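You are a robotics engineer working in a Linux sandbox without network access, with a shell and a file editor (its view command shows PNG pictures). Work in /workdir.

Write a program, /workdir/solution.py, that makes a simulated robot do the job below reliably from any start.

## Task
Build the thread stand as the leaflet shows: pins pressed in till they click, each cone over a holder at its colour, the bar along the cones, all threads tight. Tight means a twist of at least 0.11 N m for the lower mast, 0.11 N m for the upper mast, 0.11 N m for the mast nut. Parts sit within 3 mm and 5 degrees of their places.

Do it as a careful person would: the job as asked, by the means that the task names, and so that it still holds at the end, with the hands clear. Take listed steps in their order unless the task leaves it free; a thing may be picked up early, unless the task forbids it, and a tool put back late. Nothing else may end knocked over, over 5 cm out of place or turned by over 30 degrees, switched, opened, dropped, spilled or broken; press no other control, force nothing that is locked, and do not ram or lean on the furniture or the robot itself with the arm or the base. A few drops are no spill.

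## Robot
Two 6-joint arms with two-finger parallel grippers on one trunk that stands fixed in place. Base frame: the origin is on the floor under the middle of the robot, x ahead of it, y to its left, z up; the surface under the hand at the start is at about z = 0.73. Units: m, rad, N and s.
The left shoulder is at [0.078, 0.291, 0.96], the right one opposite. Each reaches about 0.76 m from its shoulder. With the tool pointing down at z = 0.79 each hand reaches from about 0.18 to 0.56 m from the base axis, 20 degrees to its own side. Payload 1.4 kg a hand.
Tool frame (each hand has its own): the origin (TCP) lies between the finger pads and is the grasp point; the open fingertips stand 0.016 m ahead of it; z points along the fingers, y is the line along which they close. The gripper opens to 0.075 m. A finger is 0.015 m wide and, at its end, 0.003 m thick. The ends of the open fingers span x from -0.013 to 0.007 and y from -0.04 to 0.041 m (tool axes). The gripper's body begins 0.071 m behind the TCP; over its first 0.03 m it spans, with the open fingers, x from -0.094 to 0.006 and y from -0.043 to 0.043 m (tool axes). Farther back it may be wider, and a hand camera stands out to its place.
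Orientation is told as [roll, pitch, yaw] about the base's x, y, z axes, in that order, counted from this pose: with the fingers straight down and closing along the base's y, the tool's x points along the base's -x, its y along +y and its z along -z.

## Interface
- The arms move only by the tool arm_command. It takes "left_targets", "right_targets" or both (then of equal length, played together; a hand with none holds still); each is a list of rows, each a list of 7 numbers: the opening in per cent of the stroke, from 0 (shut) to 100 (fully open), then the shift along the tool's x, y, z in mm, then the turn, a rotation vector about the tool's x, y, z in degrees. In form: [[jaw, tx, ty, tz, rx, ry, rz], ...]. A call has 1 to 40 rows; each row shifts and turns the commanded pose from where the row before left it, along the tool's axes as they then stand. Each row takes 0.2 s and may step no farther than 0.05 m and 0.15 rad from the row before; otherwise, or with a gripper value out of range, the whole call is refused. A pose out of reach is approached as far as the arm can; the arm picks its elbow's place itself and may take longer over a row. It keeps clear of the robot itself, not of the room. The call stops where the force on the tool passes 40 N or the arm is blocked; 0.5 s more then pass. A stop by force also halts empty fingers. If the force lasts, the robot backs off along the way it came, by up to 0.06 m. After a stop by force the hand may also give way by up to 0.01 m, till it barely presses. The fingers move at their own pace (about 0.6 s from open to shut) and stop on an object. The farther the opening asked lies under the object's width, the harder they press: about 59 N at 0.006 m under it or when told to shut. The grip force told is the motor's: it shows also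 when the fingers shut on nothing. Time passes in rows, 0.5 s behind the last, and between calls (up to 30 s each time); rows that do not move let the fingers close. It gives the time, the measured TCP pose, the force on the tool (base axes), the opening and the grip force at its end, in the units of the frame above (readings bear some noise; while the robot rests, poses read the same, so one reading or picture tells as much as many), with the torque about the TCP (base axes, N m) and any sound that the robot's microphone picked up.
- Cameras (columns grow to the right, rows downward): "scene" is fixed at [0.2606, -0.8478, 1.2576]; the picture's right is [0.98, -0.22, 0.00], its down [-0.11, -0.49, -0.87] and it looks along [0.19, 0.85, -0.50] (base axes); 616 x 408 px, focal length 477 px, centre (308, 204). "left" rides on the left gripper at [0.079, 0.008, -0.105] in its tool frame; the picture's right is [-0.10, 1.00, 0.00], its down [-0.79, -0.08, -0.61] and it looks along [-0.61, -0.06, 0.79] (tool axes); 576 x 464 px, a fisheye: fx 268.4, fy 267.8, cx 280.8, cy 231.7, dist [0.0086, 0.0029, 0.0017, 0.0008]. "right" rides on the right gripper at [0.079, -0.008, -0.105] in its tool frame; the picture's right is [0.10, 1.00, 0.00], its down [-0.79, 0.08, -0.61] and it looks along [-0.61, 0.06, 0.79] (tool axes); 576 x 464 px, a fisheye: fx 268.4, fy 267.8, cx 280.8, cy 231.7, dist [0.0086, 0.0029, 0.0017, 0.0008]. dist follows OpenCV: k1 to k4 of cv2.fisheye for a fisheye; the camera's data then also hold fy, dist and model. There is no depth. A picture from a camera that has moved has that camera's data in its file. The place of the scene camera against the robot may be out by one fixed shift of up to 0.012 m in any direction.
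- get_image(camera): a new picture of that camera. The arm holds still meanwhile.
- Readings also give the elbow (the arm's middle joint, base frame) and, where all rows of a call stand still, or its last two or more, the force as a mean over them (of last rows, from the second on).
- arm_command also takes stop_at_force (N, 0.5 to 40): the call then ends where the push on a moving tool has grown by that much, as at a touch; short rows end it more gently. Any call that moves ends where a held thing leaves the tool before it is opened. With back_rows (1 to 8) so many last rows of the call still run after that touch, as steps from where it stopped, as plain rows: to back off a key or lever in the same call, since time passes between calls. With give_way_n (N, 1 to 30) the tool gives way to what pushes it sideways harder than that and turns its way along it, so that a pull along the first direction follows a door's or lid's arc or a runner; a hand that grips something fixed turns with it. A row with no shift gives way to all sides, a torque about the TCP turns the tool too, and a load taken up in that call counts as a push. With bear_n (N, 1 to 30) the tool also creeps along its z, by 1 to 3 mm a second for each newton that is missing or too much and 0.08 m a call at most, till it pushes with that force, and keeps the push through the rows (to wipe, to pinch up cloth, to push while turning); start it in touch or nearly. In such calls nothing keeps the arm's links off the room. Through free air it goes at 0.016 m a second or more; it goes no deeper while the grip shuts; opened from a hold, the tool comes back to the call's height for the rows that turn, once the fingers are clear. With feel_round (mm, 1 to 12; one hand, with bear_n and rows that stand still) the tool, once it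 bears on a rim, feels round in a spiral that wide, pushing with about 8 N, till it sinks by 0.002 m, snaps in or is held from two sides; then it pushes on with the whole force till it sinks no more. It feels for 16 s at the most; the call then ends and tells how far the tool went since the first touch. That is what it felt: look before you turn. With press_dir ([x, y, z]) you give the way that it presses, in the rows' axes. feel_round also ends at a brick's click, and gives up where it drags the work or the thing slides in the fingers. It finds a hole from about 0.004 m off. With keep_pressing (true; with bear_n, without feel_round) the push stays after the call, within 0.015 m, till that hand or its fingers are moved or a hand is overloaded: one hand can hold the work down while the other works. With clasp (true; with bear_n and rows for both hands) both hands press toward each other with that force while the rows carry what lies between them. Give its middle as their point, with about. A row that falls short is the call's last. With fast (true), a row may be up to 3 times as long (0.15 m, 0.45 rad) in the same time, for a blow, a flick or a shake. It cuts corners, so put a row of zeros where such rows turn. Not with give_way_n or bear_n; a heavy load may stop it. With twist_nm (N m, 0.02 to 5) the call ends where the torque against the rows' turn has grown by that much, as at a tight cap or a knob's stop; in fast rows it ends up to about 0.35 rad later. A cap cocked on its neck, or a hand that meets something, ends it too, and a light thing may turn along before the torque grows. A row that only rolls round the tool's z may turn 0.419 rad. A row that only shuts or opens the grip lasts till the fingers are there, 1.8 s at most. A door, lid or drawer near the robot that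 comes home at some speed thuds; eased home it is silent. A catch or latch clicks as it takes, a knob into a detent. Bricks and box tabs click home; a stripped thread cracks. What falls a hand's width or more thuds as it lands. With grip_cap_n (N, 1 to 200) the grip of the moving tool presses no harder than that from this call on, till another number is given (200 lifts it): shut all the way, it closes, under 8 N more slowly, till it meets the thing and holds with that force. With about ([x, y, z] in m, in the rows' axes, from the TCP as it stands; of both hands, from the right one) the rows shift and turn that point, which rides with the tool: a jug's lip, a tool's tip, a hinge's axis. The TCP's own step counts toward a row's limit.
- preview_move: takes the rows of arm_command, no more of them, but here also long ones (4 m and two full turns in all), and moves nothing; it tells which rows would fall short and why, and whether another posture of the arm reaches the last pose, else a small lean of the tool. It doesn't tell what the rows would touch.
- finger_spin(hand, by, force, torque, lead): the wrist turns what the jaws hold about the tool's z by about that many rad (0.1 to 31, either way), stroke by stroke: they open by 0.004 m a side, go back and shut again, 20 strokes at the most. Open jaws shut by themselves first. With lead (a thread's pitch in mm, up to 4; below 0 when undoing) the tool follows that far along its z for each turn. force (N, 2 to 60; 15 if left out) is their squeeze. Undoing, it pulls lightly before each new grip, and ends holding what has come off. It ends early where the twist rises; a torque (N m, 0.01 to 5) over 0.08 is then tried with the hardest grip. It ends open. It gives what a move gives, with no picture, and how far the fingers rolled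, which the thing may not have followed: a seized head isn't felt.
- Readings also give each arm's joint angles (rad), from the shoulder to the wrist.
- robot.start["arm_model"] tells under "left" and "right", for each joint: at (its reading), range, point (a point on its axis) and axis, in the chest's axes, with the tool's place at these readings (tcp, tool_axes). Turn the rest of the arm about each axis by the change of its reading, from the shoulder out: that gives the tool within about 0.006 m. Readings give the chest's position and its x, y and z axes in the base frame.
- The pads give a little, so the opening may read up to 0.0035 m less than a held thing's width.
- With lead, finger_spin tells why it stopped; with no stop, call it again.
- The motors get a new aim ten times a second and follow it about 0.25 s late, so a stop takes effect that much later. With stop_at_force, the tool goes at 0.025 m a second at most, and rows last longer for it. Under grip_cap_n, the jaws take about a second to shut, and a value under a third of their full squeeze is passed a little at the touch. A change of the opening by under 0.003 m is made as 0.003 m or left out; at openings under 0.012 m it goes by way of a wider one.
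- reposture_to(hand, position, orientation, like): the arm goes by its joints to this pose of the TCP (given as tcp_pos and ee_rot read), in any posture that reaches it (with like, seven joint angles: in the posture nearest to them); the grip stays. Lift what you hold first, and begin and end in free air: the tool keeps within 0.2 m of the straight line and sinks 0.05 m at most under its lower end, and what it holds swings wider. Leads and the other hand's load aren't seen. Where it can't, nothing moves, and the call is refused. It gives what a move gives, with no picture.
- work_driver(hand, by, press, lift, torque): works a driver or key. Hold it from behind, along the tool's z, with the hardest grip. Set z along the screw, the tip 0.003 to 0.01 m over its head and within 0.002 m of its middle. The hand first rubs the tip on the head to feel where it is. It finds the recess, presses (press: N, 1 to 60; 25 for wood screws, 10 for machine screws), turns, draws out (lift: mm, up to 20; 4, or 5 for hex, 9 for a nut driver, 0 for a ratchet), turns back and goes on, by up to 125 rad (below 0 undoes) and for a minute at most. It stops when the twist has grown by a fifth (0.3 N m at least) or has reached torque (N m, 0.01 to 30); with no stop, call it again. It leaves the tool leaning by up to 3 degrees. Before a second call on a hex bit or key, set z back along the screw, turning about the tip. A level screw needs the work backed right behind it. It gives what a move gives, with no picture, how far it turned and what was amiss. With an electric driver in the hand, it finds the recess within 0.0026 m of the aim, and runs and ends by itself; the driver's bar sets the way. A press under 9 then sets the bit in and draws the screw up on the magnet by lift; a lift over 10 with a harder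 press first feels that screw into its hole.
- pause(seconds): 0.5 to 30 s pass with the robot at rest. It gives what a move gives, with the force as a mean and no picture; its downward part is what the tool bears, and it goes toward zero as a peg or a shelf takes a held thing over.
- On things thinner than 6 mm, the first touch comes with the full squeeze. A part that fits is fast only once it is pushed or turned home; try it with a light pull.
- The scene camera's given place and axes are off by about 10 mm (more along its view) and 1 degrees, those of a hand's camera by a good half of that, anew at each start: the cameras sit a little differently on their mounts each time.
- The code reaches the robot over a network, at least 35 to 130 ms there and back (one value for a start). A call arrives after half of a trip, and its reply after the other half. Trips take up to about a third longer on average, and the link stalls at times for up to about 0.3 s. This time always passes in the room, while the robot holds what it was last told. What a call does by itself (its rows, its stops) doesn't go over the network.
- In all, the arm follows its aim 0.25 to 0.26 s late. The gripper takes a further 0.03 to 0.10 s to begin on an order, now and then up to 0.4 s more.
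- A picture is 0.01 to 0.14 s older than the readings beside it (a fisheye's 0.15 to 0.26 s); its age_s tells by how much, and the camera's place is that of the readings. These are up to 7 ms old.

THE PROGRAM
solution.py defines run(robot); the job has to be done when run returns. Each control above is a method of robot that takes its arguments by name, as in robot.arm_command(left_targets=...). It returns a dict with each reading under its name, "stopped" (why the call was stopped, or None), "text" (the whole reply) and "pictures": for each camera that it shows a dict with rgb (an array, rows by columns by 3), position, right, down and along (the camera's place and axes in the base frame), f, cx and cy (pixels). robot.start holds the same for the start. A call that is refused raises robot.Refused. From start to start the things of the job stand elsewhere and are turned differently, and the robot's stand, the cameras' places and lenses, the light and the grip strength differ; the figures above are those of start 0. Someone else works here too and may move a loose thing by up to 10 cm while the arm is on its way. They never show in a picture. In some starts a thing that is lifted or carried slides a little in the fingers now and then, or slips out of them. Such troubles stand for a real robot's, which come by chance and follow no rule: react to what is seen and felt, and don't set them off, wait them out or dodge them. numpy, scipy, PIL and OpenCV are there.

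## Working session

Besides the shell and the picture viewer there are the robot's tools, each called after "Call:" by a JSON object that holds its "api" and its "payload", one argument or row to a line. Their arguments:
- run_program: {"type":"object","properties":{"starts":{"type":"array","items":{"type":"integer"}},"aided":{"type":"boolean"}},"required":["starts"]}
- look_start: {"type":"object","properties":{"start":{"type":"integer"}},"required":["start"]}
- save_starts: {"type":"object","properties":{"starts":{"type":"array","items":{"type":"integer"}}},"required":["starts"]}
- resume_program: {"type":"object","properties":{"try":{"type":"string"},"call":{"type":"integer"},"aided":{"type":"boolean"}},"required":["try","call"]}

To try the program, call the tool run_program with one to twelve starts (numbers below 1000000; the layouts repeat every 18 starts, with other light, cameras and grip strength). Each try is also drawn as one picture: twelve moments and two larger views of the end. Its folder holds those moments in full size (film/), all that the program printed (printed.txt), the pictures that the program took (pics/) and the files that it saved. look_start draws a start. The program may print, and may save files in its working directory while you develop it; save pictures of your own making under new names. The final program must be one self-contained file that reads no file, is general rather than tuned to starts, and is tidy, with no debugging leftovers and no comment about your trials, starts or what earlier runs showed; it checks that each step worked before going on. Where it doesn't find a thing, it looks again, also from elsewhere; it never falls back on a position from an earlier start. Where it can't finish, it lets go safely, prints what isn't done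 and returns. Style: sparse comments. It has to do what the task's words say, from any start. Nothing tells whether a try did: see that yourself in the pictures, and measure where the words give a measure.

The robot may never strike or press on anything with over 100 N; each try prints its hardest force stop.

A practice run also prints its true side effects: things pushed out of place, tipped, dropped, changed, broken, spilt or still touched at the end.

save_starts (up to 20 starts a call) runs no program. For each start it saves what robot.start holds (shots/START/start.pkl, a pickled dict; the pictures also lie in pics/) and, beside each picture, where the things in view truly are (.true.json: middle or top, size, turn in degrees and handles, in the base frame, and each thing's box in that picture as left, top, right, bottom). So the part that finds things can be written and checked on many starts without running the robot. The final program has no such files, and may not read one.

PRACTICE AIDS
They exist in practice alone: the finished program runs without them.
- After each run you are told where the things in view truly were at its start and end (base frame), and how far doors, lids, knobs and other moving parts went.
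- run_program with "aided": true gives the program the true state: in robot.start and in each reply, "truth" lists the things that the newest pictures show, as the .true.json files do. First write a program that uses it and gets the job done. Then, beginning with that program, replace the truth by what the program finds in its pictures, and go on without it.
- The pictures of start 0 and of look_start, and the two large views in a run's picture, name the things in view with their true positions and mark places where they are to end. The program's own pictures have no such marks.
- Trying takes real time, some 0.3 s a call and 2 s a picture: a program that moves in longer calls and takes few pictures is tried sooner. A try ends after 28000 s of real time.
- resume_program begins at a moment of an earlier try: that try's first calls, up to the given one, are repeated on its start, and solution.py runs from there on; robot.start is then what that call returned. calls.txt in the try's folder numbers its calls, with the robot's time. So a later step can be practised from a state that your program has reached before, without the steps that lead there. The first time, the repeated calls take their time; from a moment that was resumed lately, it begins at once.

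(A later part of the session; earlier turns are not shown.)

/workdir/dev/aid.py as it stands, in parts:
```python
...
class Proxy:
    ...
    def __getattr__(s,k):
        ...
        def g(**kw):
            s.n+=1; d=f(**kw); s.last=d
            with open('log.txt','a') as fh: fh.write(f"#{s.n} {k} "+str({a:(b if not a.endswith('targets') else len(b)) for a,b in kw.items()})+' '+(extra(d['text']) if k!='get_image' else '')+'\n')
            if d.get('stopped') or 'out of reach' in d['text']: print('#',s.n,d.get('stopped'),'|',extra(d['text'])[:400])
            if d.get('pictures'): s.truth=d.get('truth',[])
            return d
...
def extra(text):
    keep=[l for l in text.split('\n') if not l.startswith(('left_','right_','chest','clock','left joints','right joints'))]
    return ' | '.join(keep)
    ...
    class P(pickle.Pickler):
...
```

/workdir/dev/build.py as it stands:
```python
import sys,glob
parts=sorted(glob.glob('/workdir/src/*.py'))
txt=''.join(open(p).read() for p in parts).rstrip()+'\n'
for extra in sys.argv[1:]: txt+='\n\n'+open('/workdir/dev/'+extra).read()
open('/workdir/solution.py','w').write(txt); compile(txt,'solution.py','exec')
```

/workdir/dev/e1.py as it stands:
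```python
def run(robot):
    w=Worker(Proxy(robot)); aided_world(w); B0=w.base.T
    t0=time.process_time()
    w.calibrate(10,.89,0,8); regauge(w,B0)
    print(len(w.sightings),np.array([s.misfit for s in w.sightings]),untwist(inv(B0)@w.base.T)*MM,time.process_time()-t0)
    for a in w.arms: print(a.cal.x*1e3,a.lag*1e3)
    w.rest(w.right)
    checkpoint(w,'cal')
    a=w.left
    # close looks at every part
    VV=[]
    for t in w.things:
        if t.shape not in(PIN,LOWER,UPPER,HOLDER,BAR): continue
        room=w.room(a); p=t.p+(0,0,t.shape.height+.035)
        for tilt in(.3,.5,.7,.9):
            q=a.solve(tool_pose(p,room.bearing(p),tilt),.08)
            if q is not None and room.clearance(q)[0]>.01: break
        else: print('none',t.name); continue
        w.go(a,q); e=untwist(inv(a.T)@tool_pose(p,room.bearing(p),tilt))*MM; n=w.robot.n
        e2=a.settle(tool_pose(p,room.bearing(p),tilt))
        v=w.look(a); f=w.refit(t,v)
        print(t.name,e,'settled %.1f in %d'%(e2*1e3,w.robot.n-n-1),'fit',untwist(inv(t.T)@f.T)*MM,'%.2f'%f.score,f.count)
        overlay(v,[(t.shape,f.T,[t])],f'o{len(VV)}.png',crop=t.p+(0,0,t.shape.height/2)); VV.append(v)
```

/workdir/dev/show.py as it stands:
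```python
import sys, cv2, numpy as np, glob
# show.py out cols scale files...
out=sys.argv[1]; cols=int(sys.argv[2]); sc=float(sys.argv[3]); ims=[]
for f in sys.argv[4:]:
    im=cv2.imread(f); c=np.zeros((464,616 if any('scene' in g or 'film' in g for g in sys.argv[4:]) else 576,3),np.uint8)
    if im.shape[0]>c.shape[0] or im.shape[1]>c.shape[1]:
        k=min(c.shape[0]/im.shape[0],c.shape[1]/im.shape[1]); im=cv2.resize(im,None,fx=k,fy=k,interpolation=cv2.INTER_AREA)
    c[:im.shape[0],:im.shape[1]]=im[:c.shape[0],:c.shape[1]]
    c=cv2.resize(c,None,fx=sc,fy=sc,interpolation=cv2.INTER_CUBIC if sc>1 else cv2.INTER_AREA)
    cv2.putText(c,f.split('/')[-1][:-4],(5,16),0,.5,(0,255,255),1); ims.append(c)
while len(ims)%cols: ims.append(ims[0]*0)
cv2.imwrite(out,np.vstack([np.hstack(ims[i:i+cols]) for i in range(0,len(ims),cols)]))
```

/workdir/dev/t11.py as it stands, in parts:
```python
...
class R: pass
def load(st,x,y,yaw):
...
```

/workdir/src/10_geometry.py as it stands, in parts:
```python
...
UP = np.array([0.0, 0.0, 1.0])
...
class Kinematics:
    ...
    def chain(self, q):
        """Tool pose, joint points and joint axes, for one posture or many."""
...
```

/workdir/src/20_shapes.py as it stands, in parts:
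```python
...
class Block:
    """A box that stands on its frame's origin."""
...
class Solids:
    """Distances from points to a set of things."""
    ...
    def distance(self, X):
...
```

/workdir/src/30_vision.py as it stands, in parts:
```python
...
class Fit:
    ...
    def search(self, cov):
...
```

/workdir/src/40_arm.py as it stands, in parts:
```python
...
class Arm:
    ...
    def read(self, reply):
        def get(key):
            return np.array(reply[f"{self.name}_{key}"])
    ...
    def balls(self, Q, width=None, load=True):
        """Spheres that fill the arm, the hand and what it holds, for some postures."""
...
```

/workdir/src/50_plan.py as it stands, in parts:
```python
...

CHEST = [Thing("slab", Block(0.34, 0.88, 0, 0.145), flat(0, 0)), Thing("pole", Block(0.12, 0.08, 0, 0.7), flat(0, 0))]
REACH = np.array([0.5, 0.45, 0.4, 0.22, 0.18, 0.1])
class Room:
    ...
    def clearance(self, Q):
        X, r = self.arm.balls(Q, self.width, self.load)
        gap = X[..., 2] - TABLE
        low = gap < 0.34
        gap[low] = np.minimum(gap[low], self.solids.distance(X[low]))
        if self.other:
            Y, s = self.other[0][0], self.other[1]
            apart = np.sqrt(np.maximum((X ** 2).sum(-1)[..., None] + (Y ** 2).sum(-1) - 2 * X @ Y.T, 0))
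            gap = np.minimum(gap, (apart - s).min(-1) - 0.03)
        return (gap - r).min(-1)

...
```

Call:
{"api": "run_program", "payload": {
  "starts": [12],
  "aided": true
}}

```text
start 12: the program ran to its end; ended at 43 s after 278 calls; force stops 0; side effects: none; picture: runs/008_start12/film.png
truly, at the start (base frame, m): cone stand base middle [0.455, 0.005, 0.749], turned 95.0 degrees; cone holder middle [0.261, 0.479, 0.748], turned 17.0 degrees; brown thread cone middle [0.378, -0.368, 0.785], turned 78.0 degrees; cone holder middle [0.262, 0.305, 0.748], turned 122.0 degrees; blue thread cone middle [0.248, -0.215, 0.785], turned 0.0 degrees; cone holder middle [0.258, 0.226, 0.748], turned 122.0 degrees; black thread cone middle [0.5, -0.25, 0.785], turned 138.0 degrees; cone holder middle [0.302, 0.135, 0.748], turned -122.0 degrees; red thread cone middle [0.338, -0.467, 0.785], turned 128.0 degrees; thread guide bar middle [0.321, -0.101, 0.736], turned -91.0 degrees; spool pin middle [0.337, 0.437, 0.776], turned 9.0 degrees; spool pin middle [0.344, 0.394, 0.776], turned 9.0 degrees; spool pin middle [0.351, 0.35, 0.776], turned 9.0 degrees; spool pin middle [0.358, 0.307, 0.776], turned 9.0 degrees; lower mast middle [0.489, 0.345, 0.807], turned 20.0 degrees; upper mast middle [0.51, 0.289, 0.804], turned 20.0 degrees
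truly, at the end (base frame, m): cone stand base middle [0.455, 0.005, 0.749], turned 95.0 degrees; cone holder middle [0.261, 0.479, 0.748], turned 17.0 degrees; brown thread cone middle [0.378, -0.368, 0.785], turned 78.0 degrees; cone holder middle [0.262, 0.305, 0.748], turned 122.0 degrees; blue thread cone middle [0.248, -0.215, 0.785], turned 0.0 degrees; cone holder middle [0.258, 0.226, 0.748], turned 122.0 degrees; black thread cone middle [0.5, -0.25, 0.785], turned 138.0 degrees; cone holder middle [0.302, 0.135, 0.748], turned -122.0 degrees; red thread cone middle [0.338, -0.467, 0.785], turned 128.0 degrees; thread guide bar middle [0.321, -0.101, 0.736], turned -91.0 degrees; spool pin middle [0.337, 0.437, 0.776], turned 9.0 degrees; spool pin middle [0.344, 0.394, 0.776], turned 9.0 degrees; spool pin middle [0.351, 0.35, 0.776], turned 9.0 degrees; spool pin middle [0.358, 0.307, 0.776], turned 9.0 degrees; lower mast middle [0.489, 0.345, 0.807], turned 20.0 degrees; upper mast middle [0.51, 0.289, 0.804], turned 20.0 degrees
every row is in reach
every row is in reach
left hand would fall short: row 35, 36, 37, 38, 39 (row 35: the arm would meet the other arm; short by 0.006 m and 0.035 rad; no clear posture reaches the last pose from here; it does with the tool turned by [-0.209, -0.14, 0.087] rad about the base axes)
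```

```bash
cd /workdir; cat > dev/t13.py <<'E'
from t11 import *
import re
out,start=pickle.load(open('/workdir/runs/008_start12/probe.pkl','rb')); r=R(); r.start=start
a,b=Arm(r,'left'),Arm(r,'right')
okc={0:[],1:[]}
for ph,Q,qr,text in out:
    b.q=qr; m=re.search(r'\(row (\d+): ([^;]*)',text); n=int(m[1]) if m else 40
    X,rad=a.balls(Q); d=[Solids([c]).distance(X)-rad for c in CHEST]
    Y,s=b.balls(qr); e=(norm(X[:,:,None]-Y[0],axis=-1)-s).min(-1)-rad
    okc[0].append([d[0][:n].min(),d[1][:n].min(),e[:n].min()])
    if m:
        k=[x[n].argmin() for x in (*d,e)]
        print(ph,m[2][-22:],np.array([d[0][n].min(),d[1][n].min(),e[n].min()])*1e3,k,(X[n,k[0]]*1e3).round(),Q[n].round(2))
print(np.sort(np.array(okc[0]),0)[:10]*1e3)
E
cd dev; python3 t13.py | head -90
```

```text
0  meet the robot's body [-12.62  99.46 315.4 ] [np.int64(37), np.int64(37), np.int64(11)] [170.  62. 870.] [0.93 0.12 2.42 0.39 1.64 0.34]
0  meet the robot's body [-10.8  238.59 540.38] [np.int64(57), np.int64(0), np.int64(0)] [181. 430. 819.] [-0.77  0.18  2.67 -0.43  1.57 -0.  ]
0  meet the robot's body [-18.43 147.05 444.7 ] [np.int64(26), np.int64(57), np.int64(57)] [160. 285. 863.] [ 0.1  -0.28  2.66  0.74  1.59  0.93]
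0  meet the robot's body [-14.73 198.51 502.4 ] [np.int64(57), np.int64(3), np.int64(3)] [108. 353. 882.] [-0.42 -0.24  2.79  0.26  1.51 -0.18]
0  meet the robot's body [-13.94 214.32 514.5 ] [np.int64(57), np.int64(4), np.int64(5)] [178. 281. 837.] [ 0.07 -0.1   2.85 -0.27  1.76  0.23]
0  meet the robot's body [-13.19 157.08 391.3 ] [np.int64(57), np.int64(57), np.int64(11)] [179. 174. 854.] [ 0.67  0.    2.62 -0.1   1.91  0.41]
0  meet the robot's body [ 23.19 210.37 489.95] [np.int64(23), np.int64(6), np.int64(43)] [198. 238. 876.] [ 0.2  -0.27  2.52  0.78  1.55 -0.22]
0  meet the robot's body [ -7.53 193.29 482.07] [np.int64(37), np.int64(43), np.int64(43)] [175. 253. 840.] [ 0.3   0.04  2.71  0.34  1.51 -0.84]
0  meet the robot's body [ 47.56 213.84 503.31] [np.int64(18), np.int64(6), np.int64(37)] [217. 320. 896.] [ 0.1  -0.41  2.47  0.87  1.62  0.25]
0  meet the robot's body [-15.72  20.56 191.55] [np.int64(19), np.int64(57), np.int64(43)] [158. -60. 858.] [1.3  0.11 2.29 0.15 1.91 0.46]
0  meet the robot's body [ 52.12 117.6  433.72] [np.int64(12), np.int64(3), np.int64(3)] [190. 459. 922.] [-0.75 -0.67  2.48  0.8   1.46 -0.17]
0  meet the robot's body [-11.42  95.26 244.15] [np.int64(37), np.int64(8), np.int64(43)] [172.  14. 867.] [ 1.    0.24  2.35 -0.01  1.3  -0.37]
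0  meet the robot's body [-12.97 210.23 491.58] [np.int64(37), np.int64(43), np.int64(43)] [170. 272. 870.] [-0.16 -0.19  2.77  0.49  0.89 -1.33]
0  meet the robot's body [-22.04 176.46 484.77] [np.int64(57), np.int64(3), np.int64(3)] [170. 366. 860.] [-0.5  -0.4   2.9  -0.25  1.64  0.06]
0  meet the robot's body [-14.15 120.99 388.81] [np.int64(17), np.int64(43), np.int64(42)] [158. 184. 864.] [ 0.57 -0.27  2.5   0.86  1.12 -1.43]
0  meet the robot's body [-22.15  65.04 206.58] [np.int64(35), np.int64(6), np.int64(11)] [160. -18. 865.] [ 1.13  0.45  1.94  0.68  1.55 -0.71]
0  meet the robot's body [-24.02 156.32 465.38] [np.int64(57), np.int64(3), np.int64(3)] [103. 384. 873.] [-0.68 -0.45  2.86  0.16  1.33 -0.35]
0  meet the robot's body [ -6.23 205.69 491.04] [np.int64(37), np.int64(4), np.int64(9)] [177. 261. 846.] [ 0.27  0.05  2.67  0.43  1.62 -0.74]
0  meet the robot's body [-18.4   91.52 406.38] [np.int64(57), np.int64(3), np.int64(3)] [ 94. 397. 879.] [-0.91 -0.74  2.9   0.26  1.05 -0.5 ]
0  meet the robot's body [-19.18 102.83 363.95] [np.int64(13), np.int64(43), np.int64(42)] [153. 131. 858.] [ 0.58 -0.16  2.48  0.72  0.85 -1.36]
0  meet the robot's body [-18.22  88.79 253.01] [np.int64(57), np.int64(7), np.int64(11)] [174.  55. 850.] [1.03 0.32 2.21 0.11 2.15 0.63]
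1 uld meet the other arm [ 89.43 166.65   9.14] [np.int64(0), np.int64(2), np.int64(9)] [ 112.  263. 1009.] [0.62 0.72 1.47 0.95 1.58 1.16]
1 uld meet the other arm [ 96.45 166.36  -2.81] [np.int64(0), np.int64(3), np.int64(53)] [ 104.  268. 1016.] [ 0.62  0.54  1.44  0.6   1.36 -0.19]
1 uld meet the other arm [ 99.27 153.3  -13.26] [np.int64(0), np.int64(4), np.int64(11)] [  98.  268. 1019.] [0.71 0.46 1.47 0.85 1.62 0.14]
1 uld meet the other arm [101.58 151.31  -9.18] [np.int64(0), np.int64(4), np.int64(43)] [  94.  271. 1022.] [0.72 0.37 1.64 0.73 1.62 0.12]
1 uld meet the other arm [ 94.66 157.4  -11.8 ] [np.int64(0), np.int64(3), np.int64(53)] [ 105.  264. 1015.] [0.68 0.59 1.22 0.91 2.02 0.6 ]
1 uld meet the other arm [ 95.   157.72 -40.51] [np.int64(0), np.int64(3), np.int64(53)] [ 104.  264. 1015.] [ 0.68  0.58  1.23  0.88  1.28 -0.4 ]
1 uld meet the other arm [ 98.88 160.21  -8.54] [np.int64(0), np.int64(3), np.int64(11)] [ 100.  269. 1019.] [0.67 0.47 1.46 1.03 1.58 0.4 ]
1 uld meet the other arm [ 97.54 158.13 -32.88] [np.int64(0), np.int64(3), np.int64(53)] [ 101.  267. 1018.] [ 0.68  0.51  1.37  0.77  1.22 -0.5 ]
1 uld meet the other arm [ 98.68 160.56  -5.01] [np.int64(0), np.int64(3), np.int64(11)] [ 100.  269. 1019.] [0.66 0.48 1.42 1.08 1.6  0.78]
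1 uld meet the other arm [101.36 129.31 -18.46] [np.int64(0), np.int64(5), np.int64(51)] [  90.  267. 1021.] [0.84 0.38 1.64 0.49 1.75 0.23]
1 uld meet the other arm [ 91.93 161.95 -13.32] [np.int64(0), np.int64(2), np.int64(54)] [ 109.  263. 1012.] [0.65 0.66 1.2  0.59 1.95 0.35]
1 uld meet the other arm [ 92.01 164.83  -9.11] [np.int64(0), np.int64(2), np.int64(54)] [ 109.  264. 1012.] [ 0.63  0.66  1.19  0.78  1.51 -0.07]
1 uld meet the other arm [100.68 146.28 -12.03] [np.int64(0), np.int64(4), np.int64(11)] [  94.  268. 1021.] [0.75 0.41 1.59 0.76 1.68 0.27]
1 uld meet the other arm [ 94.97 165.28   7.7 ] [np.int64(0), np.int64(3), np.int64(11)] [ 106.  266. 1015.] [ 0.63  0.58  1.68  0.28  1.45 -0.15]
1 uld meet the other arm [ 93.25 165.69  -9.34] [np.int64(0), np.int64(2), np.int64(54)] [ 108.  265. 1013.] [0.63 0.63 1.3  0.62 1.76 0.22]
1 uld meet the other arm [ 94.84 159.9  -21.94] [np.int64(0), np.int64(3), np.int64(53)] [ 105.  265. 1015.] [ 0.66  0.59  1.14  1.03  1.42 -0.31]
1 uld meet the other arm [ 95.74 156.67 -24.08] [np.int64(0), np.int64(3), np.int64(53)] [ 103.  265. 1016.] [ 0.68  0.56  1.19  1.01  1.54 -0.09]
1 uld meet the other arm [ 97.3  146.9  -13.58] [np.int64(0), np.int64(4), np.int64(40)] [  99.  264. 1017.] [ 0.75  0.52  1.22  1.27  1.27 -1.15]
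1 uld meet the other arm [ 99.2  153.59 -30.7 ] [np.int64(0), np.int64(4), np.int64(53)] [  98.  268. 1019.] [ 0.7   0.46  1.46  0.65  1.4  -0.22]
1 uld meet the other arm [ 97.94 158.18 -14.33] [np.int64(0), np.int64(3), np.int64(11)] [ 101.  267. 1018.] [0.68 0.5  1.43 0.79 1.85 0.46]
1 uld meet the other arm [ 97.75 162.72 -12.44] [np.int64(0), np.int64(3), np.int64(11)] [ 102.  268. 1018.] [0.65 0.5  1.47 0.91 1.64 0.47]
1 uld meet the other arm [ 95.26 164.98  -9.92] [np.int64(0), np.int64(3), np.int64(11)] [ 106.  267. 1015.] [0.63 0.58 1.4  1.07 1.57 0.32]
1 uld meet the other arm [ 98.06 138.64 -20.51] [np.int64(0), np.int64(4), np.int64(51)] [  97.  263. 1018.] [ 0.79  0.5   1.29  1.02  1.57 -0.02]
1 uld meet the other arm [ 78.76 171.62  10.51] [np.int64(0), np.int64(1), np.int64(9)] [121. 259. 999.] [ 0.59  0.94  1.    1.07  1.2  -1.21]
1 uld meet the other arm [102.39 115.06   5.73] [np.int64(0), np.int64(5), np.int64(42)] [  86.  267. 1022.] [ 0.91  0.34  1.21  1.22  1.46 -0.28]
1 uld meet the other arm [ 95.3  161.23 -19.79] [np.int64(0), np.int64(3), np.int64(53)] [ 105.  266. 1015.] [ 0.66  0.58  1.26  0.85  1.55 -0.03]
1 uld meet the other arm [ 98.41 160.33 -12.95] [np.int64(0), np.int64(3), np.int64(11)] [ 100.  268. 1018.] [0.66 0.48 1.46 0.97 1.62 0.58]
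1 uld meet the other arm [102.23 163.28  17.15] [np.int64(0), np.int64(4), np.int64(11)] [  94.  274. 1022.] [0.64 0.34 1.76 0.75 1.64 0.29]
1 uld meet the other arm [ 99.05 158.69  -7.85] [np.int64(0), np.int64(4), np.int64(11)] [  99.  269. 1019.] [ 0.68  0.46  1.45  1.02  1.57 -0.08]
1 uld meet the other arm [ 96.77 155.8  -22.32] [np.int64(0), np.int64(3), np.int64(53)] [ 102.  266. 1017.] [0.69 0.53 1.31 0.94 1.58 0.01]
1 uld meet the other arm [ 98.3  156.62 -14.33] [np.int64(0), np.int64(3), np.int64(11)] [ 100.  267. 1018.] [0.69 0.49 1.43 0.83 2.12 0.78]
1 uld meet the other arm [ 98.08 152.48 -21.27] [np.int64(0), np.int64(4), np.int64(44)] [  99.  266. 1018.] [0.71 0.49 1.21 0.67 1.79 0.18]
1 uld meet the other arm [ 98.2  134.87  -6.98] [np.int64(0), np.int64(4), np.int64(52)] [  96.  263. 1018.] [ 0.81  0.49  1.33  1.23  1.61 -0.36]
1 uld meet the other arm [102.86 125.69 -17.79] [np.int64(0), np.int64(5), np.int64(43)] [  87.  269. 1023.] [0.86 0.31 1.43 0.82 1.78 0.26]
1 uld meet the other arm [100.03 157.63 -10.89] [np.int64(0), np.int64(4), np.int64(11)] [  97.  270. 1020.] [ 0.68  0.43  1.55  0.82  1.44 -0.35]
1 uld meet the other arm [ 95.89 159.42 -14.43] [np.int64(0), np.int64(3), np.int64(53)] [ 104.  266. 1016.] [0.67 0.56 1.21 0.81 1.64 0.1 ]
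1 uld meet the other arm [101.54 126.8  -22.31] [np.int64(0), np.int64(5), np.int64(50)] [  89.  266. 1022.] [0.85 0.37 1.57 0.6  1.65 0.11]
1 uld meet the other arm [ 98.52 156.86 -18.01] [np.int64(0), np.int64(3), np.int64(53)] [  99.  268. 1019.] [0.69 0.48 1.35 0.64 1.76 0.19]
1 uld meet the other arm [ 97.01 163.95 -11.82] [np.int64(0), np.int64(3), np.int64(11)] [ 103.  268. 1017.] [0.64 0.53 1.57 0.64 1.61 0.1 ]
2 uld meet the other arm [ 90.04 165.34   7.63] [np.int64(0), np.int64(2), np.int64(11)] [ 111.  263. 1010.] [0.63 0.71 1.13 1.14 1.59 0.28]
2 uld meet the other arm [ 83.06 168.85  -0.35] [np.int64(0), np.int64(2), np.int64(11)] [ 117.  260. 1003.] [0.61 0.86 1.01 1.05 1.9  0.94]
2 uld meet the other arm [ 93.91 160.72  -2.14] [np.int64(0), np.int64(3), np.int64(11)] [ 106.  264. 1014.] [0.66 0.61 1.48 0.33 2.08 0.5 ]
2 uld meet the other arm [ 92.89 158.77 -20.17] [np.int64(0), np.int64(3), np.int64(51)] [ 107.  263. 1013.] [ 0.67  0.64  1.02  0.9   1.39 -0.2 ]
2 uld meet the other arm [ 93.54 159.14  -7.56] [np.int64(0), np.int64(3), np.int64(11)] [ 106.  263. 1014.] [ 0.67  0.62  1.23  1.07  1.54 -0.19]
2 uld meet the other arm [ 96.75 150.03 -21.26] [np.int64(0), np.int64(3), np.int64(11)] [ 100.  264. 1017.] [0.73 0.53 1.32 0.94 1.58 0.02]
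2 uld meet the other arm [102.83 149.87   7.52] [np.int64(0), np.int64(5), np.int64(11)] [  91.  273. 1023.] [ 0.73  0.32  1.72  0.93  1.42 -0.86]
2 uld meet the other arm [100.34 150.83 -13.29] [np.int64(0), np.int64(4), np.int64(11)] [  96.  269. 1020.] [ 0.72  0.42  1.57  0.71  1.46 -0.2 ]
2 uld meet the other arm [ 99.05 143.17 -30.95] [np.int64(0), np.int64(4), np.int64(53)] [  96.  265. 1019.] [ 0.76  0.46  1.42  0.82  1.55 -0.03]
2 uld meet the other arm [ 96.79 135.78 -25.35] [np.int64(0), np.int64(4), np.int64(49)] [  98.  261. 1017.] [ 0.8   0.53  1.07  1.11  1.35 -0.37]
2 uld meet the other arm [103.59 142.76 -12.86] [np.int64(0), np.int64(5), np.int64(43)] [  88.  273. 1024.] [ 0.76  0.28  1.39  0.61  1.51 -0.04]
2 uld meet the other arm [ 93.69 141.23 -35.43] [np.int64(0), np.int64(3), np.int64(53)] [ 102.  259. 1014.] [0.77 0.62 1.07 1.19 1.68 0.51]
2 uld meet the other arm [ 96.42 137.03 -24.18] [np.int64(0), np.int64(4), np.int64(50)] [  98.  261. 1016.] [ 0.8   0.54  1.07  1.07  1.53 -0.07]
2 uld meet the other arm [ 79.58 163.29  10.38] [np.int64(0), np.int64(2), np.int64(8)] [ 118.  256. 1000.] [0.65 0.92 1.14 0.96 1.63 0.52]
2 uld meet the other arm [ 68.29 169.82   9.45] [np.int64(0), np.int64(1), np.int64(9)] [126. 255. 988.] [ 0.6   1.12  0.73  1.22  1.38 -1.23]
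2 uld meet the other arm [ 98.71 153.99 -16.68] [np.int64(0), np.int64(4), np.int64(11)] [  99.  267. 1019.] [ 0.7   0.47  1.57  0.58  1.33 -0.29]
2 uld meet the other arm [101.57 149.05 -17.54] [np.int64(0), np.int64(4), np.int64(11)] [  93.  270. 1022.] [ 0.73  0.37  1.77  0.19  1.49 -0.04]
2 uld meet the other arm [ 73.94 168.44 -15.17] [np.int64(0), np.int64(1), np.int64(52)] [123. 256. 994.] [ 0.61  1.03  0.68  1.25  0.78 -1.22]
2 uld meet the other arm [ 92.84 159.24 -14.58] [np.int64(0), np.int64(3), np.int64(11)] [ 107.  263. 1013.] [ 0.67  0.64  1.29  0.57  1.39 -0.18]
2 uld meet the other arm [ 97.92 154.36  13.39] [np.int64(0), np.int64(4), np.int64(11)] [ 100.  266. 1018.] [0.7  0.5  1.81 0.36 2.06 0.64]
2 uld meet the other arm [ 94.56 143.23 -21.52] [np.int64(0), np.int64(3), np.int64(43)] [ 102.  260. 1015.] [ 0.76  0.6   0.92  1.24  1.54 -0.09]
2 uld meet the other arm [ 90.05 155.1    6.75] [np.int64(57), np.int64(4), np.int64(11)] [270.  73. 926.] [0.7  0.35 1.85 0.51 2.02 0.63]
2 uld meet the other arm [ 96.89 154.57 -14.54] [np.int64(0), np.int64(3), np.int64(11)] [ 101.  265. 1017.] [0.7  0.53 1.44 0.7  2.13 0.74]
2 uld meet the other arm [100.16 136.58 -25.33] [np.int64(0), np.int64(4), np.int64(34)] [  93.  266. 1020.] [ 0.8   0.42  1.18  0.92  1.34 -0.23]
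2 uld meet the other arm [ 95.63 147.16 -17.46] [np.int64(0), np.int64(3), np.int64(54)] [ 101.  262. 1016.] [0.74 0.57 1.24 0.82 1.95 0.45]
2 uld meet the other arm [ 93.3  159.13  -3.1 ] [np.int64(0), np.int64(3), np.int64(10)] [ 106.  263. 1013.] [0.67 0.63 1.4  0.95 1.58 0.08]
2 uld meet the other arm [ 99.3  157.77  -5.04] [np.int64(0), np.int64(4), np.int64(11)] [  99.  269. 1019.] [ 0.68  0.46  1.56  0.88  1.25 -0.81]
2 uld meet the other arm [ 99.71 158.42  -0.81] [np.int64(0), np.int64(4), np.int64(11)] [  98.  270. 1020.] [ 0.67  0.44  1.68  0.66  1.51 -0.17]
2 uld meet the other arm [ 95.92 145.76 -25.18] [np.int64(0), np.int64(3), np.int64(53)] [ 101.  262. 1016.] [ 0.75  0.56  1.18  1.19  1.56 -0.4 ]
2 uld meet the other arm [100.68 124.8  -28.3 ] [np.int64(0), np.int64(5), np.int64(52)] [  90.  265. 1021.] [ 0.86  0.41  1.52  0.39  1.45 -0.07]
```

```bash
cd /workdir; python3 - <<'E'
s=open('/workdir/dev/aid.py').read()
s=s.replace("print('#',s.n,d.get('stopped'),'|',extra(d['text'])[:400])","print('#',s.n,d.get('stopped'),'|',extra(d['text'])[:400],d.get('left_joint angles'),d.get('right_joint angles'))")
open('/workdir/dev/aid.py','w').write(s)
E
cat > dev/t14.py <<'E'
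from t11 import *
import re
out,start=pickle.load(open('/workdir/runs/008_start12/probe.pkl','rb')); r=R(); r.start=start
a,b=Arm(r,'left'),Arm(r,'right')
ok=[]
for ph,Q,qr,text in out:
    m=re.search(r'\(row (\d+): ([^;]*)',text); n=int(m[1]) if m else 40
    X,rad=a.balls(Q); P=a.kin.chain(Q)[1]
    own=np.concatenate([P[:,:1],P[:,1:2],X[:,:4]],1)
    e=(norm(X[:,12:,None]-own[:,None],axis=-1)).min(-1)-rad[12:]
    f=(norm(X[:,-1:,None]-X[:,None,4:10],axis=-1)).min(-1)-rad[-1]
    ok.append([e[:n].min(),f[:n].min()])
    if m and 'body' in m[2]: print(e[n].min()*1e3//1,e[n].argmin(),f[n]*1e3,Solids(CHEST[:1]).distance(X[n]).min()*1e3//1,X[n,-1]*1e3)
print(np.sort(np.array(ok),0)[:10].T*1e3)
E
cd dev; python3 t14.py; cd ..;  python3 dev/show.py v/a.png 3 1 runs/007_start12/film/*1[012]*.png; ls runs/007_start12/film
```

```text
119.0 45 [161.23] 0.0 [119.56 165.5  898.91]
178.0 42 [160.27] 11.0 [181.2  430.27 818.65]
87.0 34 [160.89] -11.0 [127.28 195.09 945.44]
58.0 45 [161.04] 7.0 [108.27 352.69 882.27]
122.0 42 [161.45] 8.0 [178.06 281.05 836.6 ]
162.0 45 [164.91] 8.0 [178.81 173.99 854.4 ]
37.0 45 [156.25] 27.0 [132.88 321.85 965.58]
118.0 42 [162.53] 5.0 [188.63 363.57 881.83]
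32.0 45 [152.41] 50.0 [119.67 271.92 986.54]
204.0 45 [165.68] -12.0 [ 93.75  65.94 895.69]
36.0 45 [156.44] 54.0 [ 91.25 361.81 989.11]
219.0 45 [165.28] 1.0 [217.87 123.21 854.67]
91.0 42 [186.06] 0.0 [187.82 387.83 846.22]
108.0 42 [160.18] -1.0 [169.96 365.72 860.  ]
106.0 25 [180.01] -12.0 [260.41 282.18 929.74]
228.0 45 [160.97] -11.0 [251.17 100.96 921.26]
83.0 45 [164.75] -3.0 [103.45 384.22 872.98]
113.0 45 [158.2] 6.0 [177.97 366.94 901.53]
74.0 42 [171.03] 3.0 [ 94.   397.36 878.6 ]
136.0 25 [187.13] -17.0 [258.71 242.29 895.63]
242.0 42 [171.65] 3.0 [173.78  54.89 850.34]
[[ 38.15  41.38  41.46  47.33  49.38  53.07  58.74  61.1   61.69  63.28]
 [113.68 115.48 119.87 123.29 125.1  127.84 130.23 130.3  132.11 133.56]]
00_0s.png
01_0s.png
02_6s.png
03_6s.png
04_11s.png
05_11s.png
06_19s.png
07_19s.png
08_26s.png
09_26s.png
10_26s.png
11_26s.png
```

View /workdir/runs/007_start12/film.png

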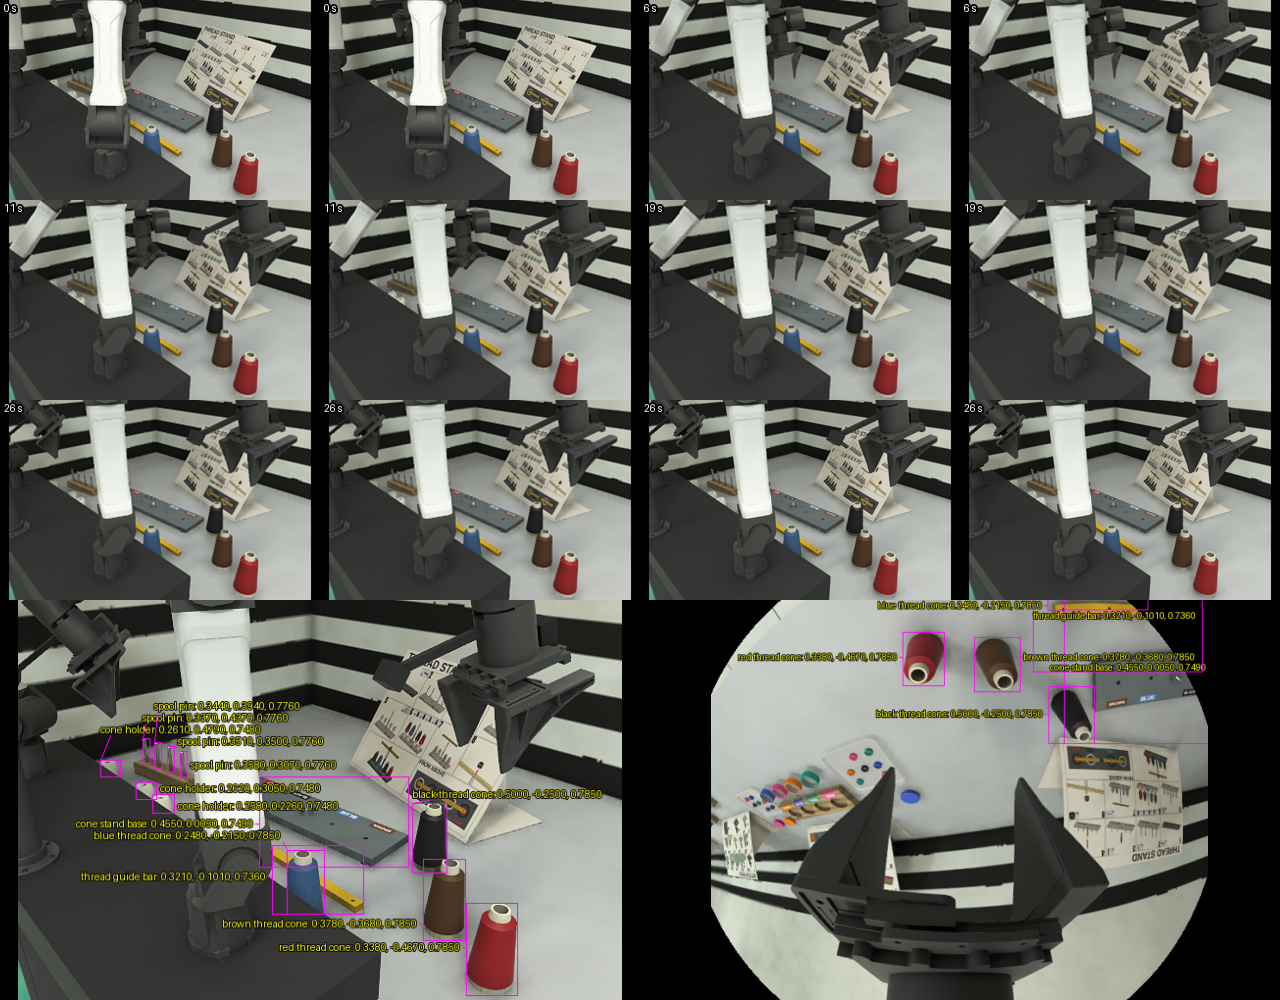

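```bash
cd /workdir; python3 - <<'E'
s=open('/workdir/src/50_plan.py').read()
s=s.replace('''        if self.other:
            Y, s''','''        own = np.concatenate([X[:, :3], np.tile(self.arm.kin.foot + np.outer([0, 0.04], UP), (len(X), 1, 1))], 1)
        gap[:, 12:] = np.minimum(gap[:, 12:], norm(X[:, 12:, None] - own[:, None], axis=-1).min(-1) - 0.055)
        if self.other:
            Y, s''')
s=s.replace("low = gap < 0.34","low = (gap < 0.34) | (X[..., 0] < 0.15)")
s=s.replace("Block(0.34, 0.88, 0, 0.145)","Block(0.335, 0.87, 0, 0.14)")
open('/workdir/src/50_plan.py','w').write(s)
E
python3 dev/build.py aid.py e1.py
```

```text
(no output)
```

Call:
{"api": "run_program", "payload": {
  "starts": [12,9],
  "aided": true
}}

```text
start 12: the program ran to its end; ended at 117 s after 78 calls; force stops 0; side effects: none; picture: runs/009_start12/film.png
truly, at the start (base frame, m): cone stand base middle [0.455, 0.005, 0.749], turned 95.0 degrees; cone holder middle [0.261, 0.479, 0.748], turned 17.0 degrees; brown thread cone middle [0.378, -0.368, 0.785], turned 78.0 degrees; cone holder middle [0.262, 0.305, 0.748], turned 122.0 degrees; blue thread cone middle [0.248, -0.215, 0.785], turned 0.0 degrees; cone holder middle [0.258, 0.226, 0.748], turned 122.0 degrees; black thread cone middle [0.5, -0.25, 0.785], turned 138.0 degrees; cone holder middle [0.302, 0.135, 0.748], turned -122.0 degrees; red thread cone middle [0.338, -0.467, 0.785], turned 128.0 degrees; thread guide bar middle [0.321, -0.101, 0.736], turned -91.0 degrees; spool pin middle [0.337, 0.437, 0.776], turned 9.0 degrees; spool pin middle [0.344, 0.394, 0.776], turned 9.0 degrees; spool pin middle [0.351, 0.35, 0.776], turned 9.0 degrees; spool pin middle [0.358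, 0.307, 0.776], turned 9.0 degrees; lower mast middle [0.489, 0.345, 0.807], turned 20.0 degrees; upper mast middle [0.51, 0.289, 0.804], turned 20.0 degrees
truly, at the end (base frame, m): cone stand base middle [0.455, 0.005, 0.749], turned 95.0 degrees; cone holder middle [0.261, 0.479, 0.748], turned 17.0 degrees; brown thread cone middle [0.378, -0.368, 0.785], turned 78.0 degrees; cone holder middle [0.262, 0.305, 0.748], turned 122.0 degrees; blue thread cone middle [0.248, -0.215, 0.785], turned 0.0 degrees; cone holder middle [0.258, 0.226, 0.748], turned 122.0 degrees; black thread cone middle [0.5, -0.25, 0.785], turned 138.0 degrees; red thread cone middle [0.338, -0.467, 0.785], turned 128.0 degrees; thread guide bar middle [0.321, -0.101, 0.736], turned -91.0 degrees; spool pin middle [0.337, 0.437, 0.776], turned 9.0 degrees; spool pin middle [0.344, 0.394, 0.776], turned 9.0 degrees; spool pin middle [0.351, 0.35, 0.776], turned 9.0 degrees; spool pin middle [0.358, 0.307, 0.776], turned 9.0 degrees; lower mast middle [0.489, 0.345, 0.807], turned 20.0 degrees; upper mast middle [0.51, 0.289, 0.804], turned 20.0 degrees; peg board middle [0.5, 0.317, 0.744], turned -70.0 degrees
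20 [1.36 5.   3.42 3.6  1.21 0.72 0.98 1.58 1.61 2.4  0.53 0.68 1.75 0.79 1.51 1.26 0.63 0.93 0.24 0.32] [ 2.33  0.91  0.    0.    0.   -0.01] 4.202242907
[  4.34  -5.88  -8.07   2.04  27.14 -24.7    0.58   1.12   2.51   2.21   4.93  -0.38   0.26  -0.75   0.16  -0.47  -4.34  -0.31   0.05  -0.11   0.73   0.8    0.21   0.65  -2.46  -8.89   6.16  -4.3
  -0.91] [[  3.62  11.42   9.25  -0.02   9.19   6.58]
 [  0.01  -8.93 -12.67  -6.86  -5.1   -2.11]]
[-1.33  1.23  0.43  3.38 -4.77 51.37  0.31  0.95  0.79  1.95  5.02  0.38 -0.26 -1.13 -3.58 -9.71 -1.33  0.05  0.19 -0.02 -1.51 -0.73  0.29 -1.91  3.09  2.57 -5.9   3.12  2.52] [[ 1.58  7.7   7.26  5.58  5.82  6.19]
 [-2.22 -9.66 -7.78 -2.61 -6.01 -4.9 ]]
checkpoint cal call 43
none cone holder
none cone holder
none cone holder
cone holder [-2.08 -2.67  1.35 -0.04 -0.17  0.34] settled 0.9 in 2 fit [ 0.62  2.16  0.65  0.05 -0.01 -0.  ] 0.57 87
thread guide bar [ 3.87  2.49 -0.34  0.25  0.77 -0.15] settled 1.8 in 6 fit [ 1.79 -0.32  1.13  0.09 -0.13  0.22] 0.84 146
spool pin [ 0.82  3.22 -0.98 -0.03 -0.39 -0.85] settled 1.0 in 6 fit [ 1.    2.39  0.33 -0.02 -0.05  0.02] 0.74 58
spool pin [-2.05 -0.35  0.18 -0.18  0.2  -0.09] settled 0.8 in 2 fit [ 1.38  1.09  0.32 -0.01 -0.04  0.01] 0.70 59
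spool pin [-0.4  -0.95  0.11 -0.    0.2   0.1 ] settled 0.5 in 1 fit [ 1.15  1.89  0.27 -0.01 -0.03  0.02] 0.74 59
spool pin [ 2.39 -0.22  0.01 -0.23  0.09  0.11] settled 0.7 in 1 fit [ 1.05  1.16  0.18  0.   -0.02  0.01] 0.72 58
lower mast [ 0.38 -0.01  1.38  0.07  0.31 -0.07] settled 0.7 in 0 fit [ 1.04  1.89 -0.23  0.14 -0.08  0.02] 0.72 113
upper mast [ 1.65  1.03  3.22 -0.05  0.69 -0.13] settled 0.5 in 1 fit [-0.48  1.96 -0.01  0.15 -0.08  0.01] 0.63 111

start 9: the program ran to its end; ended at 123 s after 95 calls; force stops 0; side effects: none; picture: runs/009_start9/film.png
truly, at the start (base frame, m): cone stand base middle [0.515, 0.008, 0.749], turned -95.0 degrees; cone holder middle [0.348, 0.49, 0.748], turned 90.0 degrees; brown thread cone middle [0.452, -0.461, 0.785], turned -98.0 degrees; cone holder middle [0.326, 0.332, 0.748], turned 28.0 degrees; blue thread cone middle [0.326, -0.129, 0.785], turned -168.0 degrees; cone holder middle [0.38, 0.165, 0.748], turned -77.0 degrees; black thread cone middle [0.479, -0.275, 0.785], turned 6.0 degrees; cone holder middle [0.306, 0.117, 0.748], turned 141.0 degrees; red thread cone middle [0.338, -0.376, 0.785], turned -48.0 degrees; thread guide bar middle [0.401, -0.058, 0.736], turned -85.0 degrees; spool pin middle [0.448, 0.417, 0.776], turned 2.0 degrees; spool pin middle [0.45, 0.373, 0.776], turned 2.0 degrees; spool pin middle [0.452, 0.329, 0.776], turned 2.0 degrees; spool pin middle [0.453, 0.285, 0.776], turned 2.0 degrees; lower mast middle [0.553, 0.326, 0.807], turned 27.0 degrees; upper mast middle [0.58, 0.273, 0.804], turned 27.0 degrees
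truly, at the end (base frame, m): cone stand base middle [0.515, 0.008, 0.749], turned -95.0 degrees; cone holder middle [0.348, 0.49, 0.748], turned 90.0 degrees; brown thread cone middle [0.452, -0.461, 0.785], turned -98.0 degrees; cone holder middle [0.326, 0.332, 0.748], turned 28.0 degrees; blue thread cone middle [0.326, -0.129, 0.785], turned -168.0 degrees; cone holder middle [0.38, 0.165, 0.748], turned -77.0 degrees; black thread cone middle [0.479, -0.275, 0.785], turned 6.0 degrees; cone holder middle [0.306, 0.117, 0.748], turned 141.0 degrees; red thread cone middle [0.338, -0.376, 0.785], turned -48.0 degrees; thread guide bar middle [0.401, -0.058, 0.736], turned -85.0 degrees; spool pin middle [0.448, 0.417, 0.776], turned 2.0 degrees; spool pin middle [0.45, 0.373, 0.776], turned 2.0 degrees; spool pin middle [0.452, 0.329, 0.776], turned 2.0 degrees; spool pin middle [0.453, 0.285, 0.776], turned 2.0 degrees; lower mast middle [0.553, 0.326, 0.807], turned 27.0 degrees; upper mast middle [0.58, 0.273, 0.804], turned 27.0 degrees
20 [1.1  0.83 0.64 1.52 1.29 2.39 2.67 3.19 1.95 3.08 2.33 0.87 1.35 1.76 1.48 3.77 0.9  1.72 2.86 1.28] [-9.24 10.32  0.    0.    0.    0.44] 3.8112782290000005
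[-11.2   16.52 -15.76 -18.43 -19.64  -9.51   0.6    0.87   1.28   1.94   5.29   0.99   1.92  -0.49   4.55 -20.7   11.2   -0.03   0.13  -0.05  -2.37  -1.19  -0.06  -3.25  -1.9   -4.16  -3.54   7.58
  10.41] [[ 1.98  9.06  4.67  6.74  8.04  5.  ]
 [-3.34 -3.45 -9.83 -8.43 -5.25 -2.32]]
[  3.71  -2.67 -10.4  -65.28  -8.5   76.67   0.6    0.98   1.52   2.02   4.95  -0.99  -1.92  -1.69  -1.17  -8.42   3.71   0.25   0.15   0.12  -0.3    1.53   0.75   1.92   8.44  -4.99   3.42   0.5
  -0.55] [[  4.03   3.68   3.5    6.52   9.53   8.94]
 [ -2.05 -12.54  -6.34  -2.23 -10.24  -9.31]]
checkpoint cal call 43
cone holder [ 4.14 -0.59  2.44  0.15  0.25 -0.2 ] settled 0.6 in 5 fit [ 3.25  1.48  0.66 -0.02 -0.06  0.03] 0.61 87
cone holder [-0.19 -1.25 -1.01 -0.03  0.03  0.25] settled 0.9 in 1 fit [-0.18 -0.21  0.51 -0.   -0.04 -0.  ] 0.50 87
cone holder [ 1.93 -2.7   2.42 -0.02  0.14  0.37] settled 0.7 in 1 fit [ 0.55 -0.81  0.02 -0.01  0.01 -0.01] 0.42 87
cone holder [-1.69  0.15 -0.17 -0.28 -0.27  0.11] settled 0.6 in 4 fit [-1.88  2.59  0.24  0.02  0.02 -0.03] 0.48 87
thread guide bar [-1.9  -0.49 -1.37  0.03 -0.    0.05] settled 1.2 in 6 fit [ 0.91 -0.49  0.15  0.06 -0.07  0.47] 0.85 132
spool pin [-1.92 -0.81 -0.32  0.74 -0.39 -0.35] settled 1.0 in 3 fit [-1.24  0.78 -0.06 -0.02  0.01  0.01] 0.67 60
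spool pin [-2.82 -1.52 -1.89  0.06 -0.65  0.07] settled 0.7 in 2 fit [-1.19  0.63 -0.02 -0.06  0.01  0.01] 0.61 59
spool pin [-3.11 -0.14 -0.7  -0.11 -0.25 -0.05] settled 0.7 in 4 fit [-1.94 -0.19 -0.11 -0.03  0.03 -0.  ] 0.53 60
spool pin [ 0.44 -0.73  0.07 -0.05  0.23  0.27] settled 0.9 in 0 fit [-0.48 -0.11  0.06 -0.02  0.   -0.  ] 0.65 60
lower mast [-0.43  5.24  2.53 -0.08  0.35 -0.45] settled 0.8 in 2 fit [-0.43  2.3  -0.34  0.1  -0.02  0.01] 0.75 113
upper mast [-3.94 -0.29 -6.08 -0.07 -0.51  0.02] settled 0.7 in 2 fit [-0.24  1.04  0.21  0.06 -0.05  0.01] 0.65 111
```

```bash
cd /workdir; python3 dev/show.py v/a.png 3 1 runs/009_start9/o{0,1,2,4,5,7,9,10}.png runs/009_start12/o0.png; grep -l "peg board" runs/009_start12/pics/*.json | head -3
```

```text
(no output)
```

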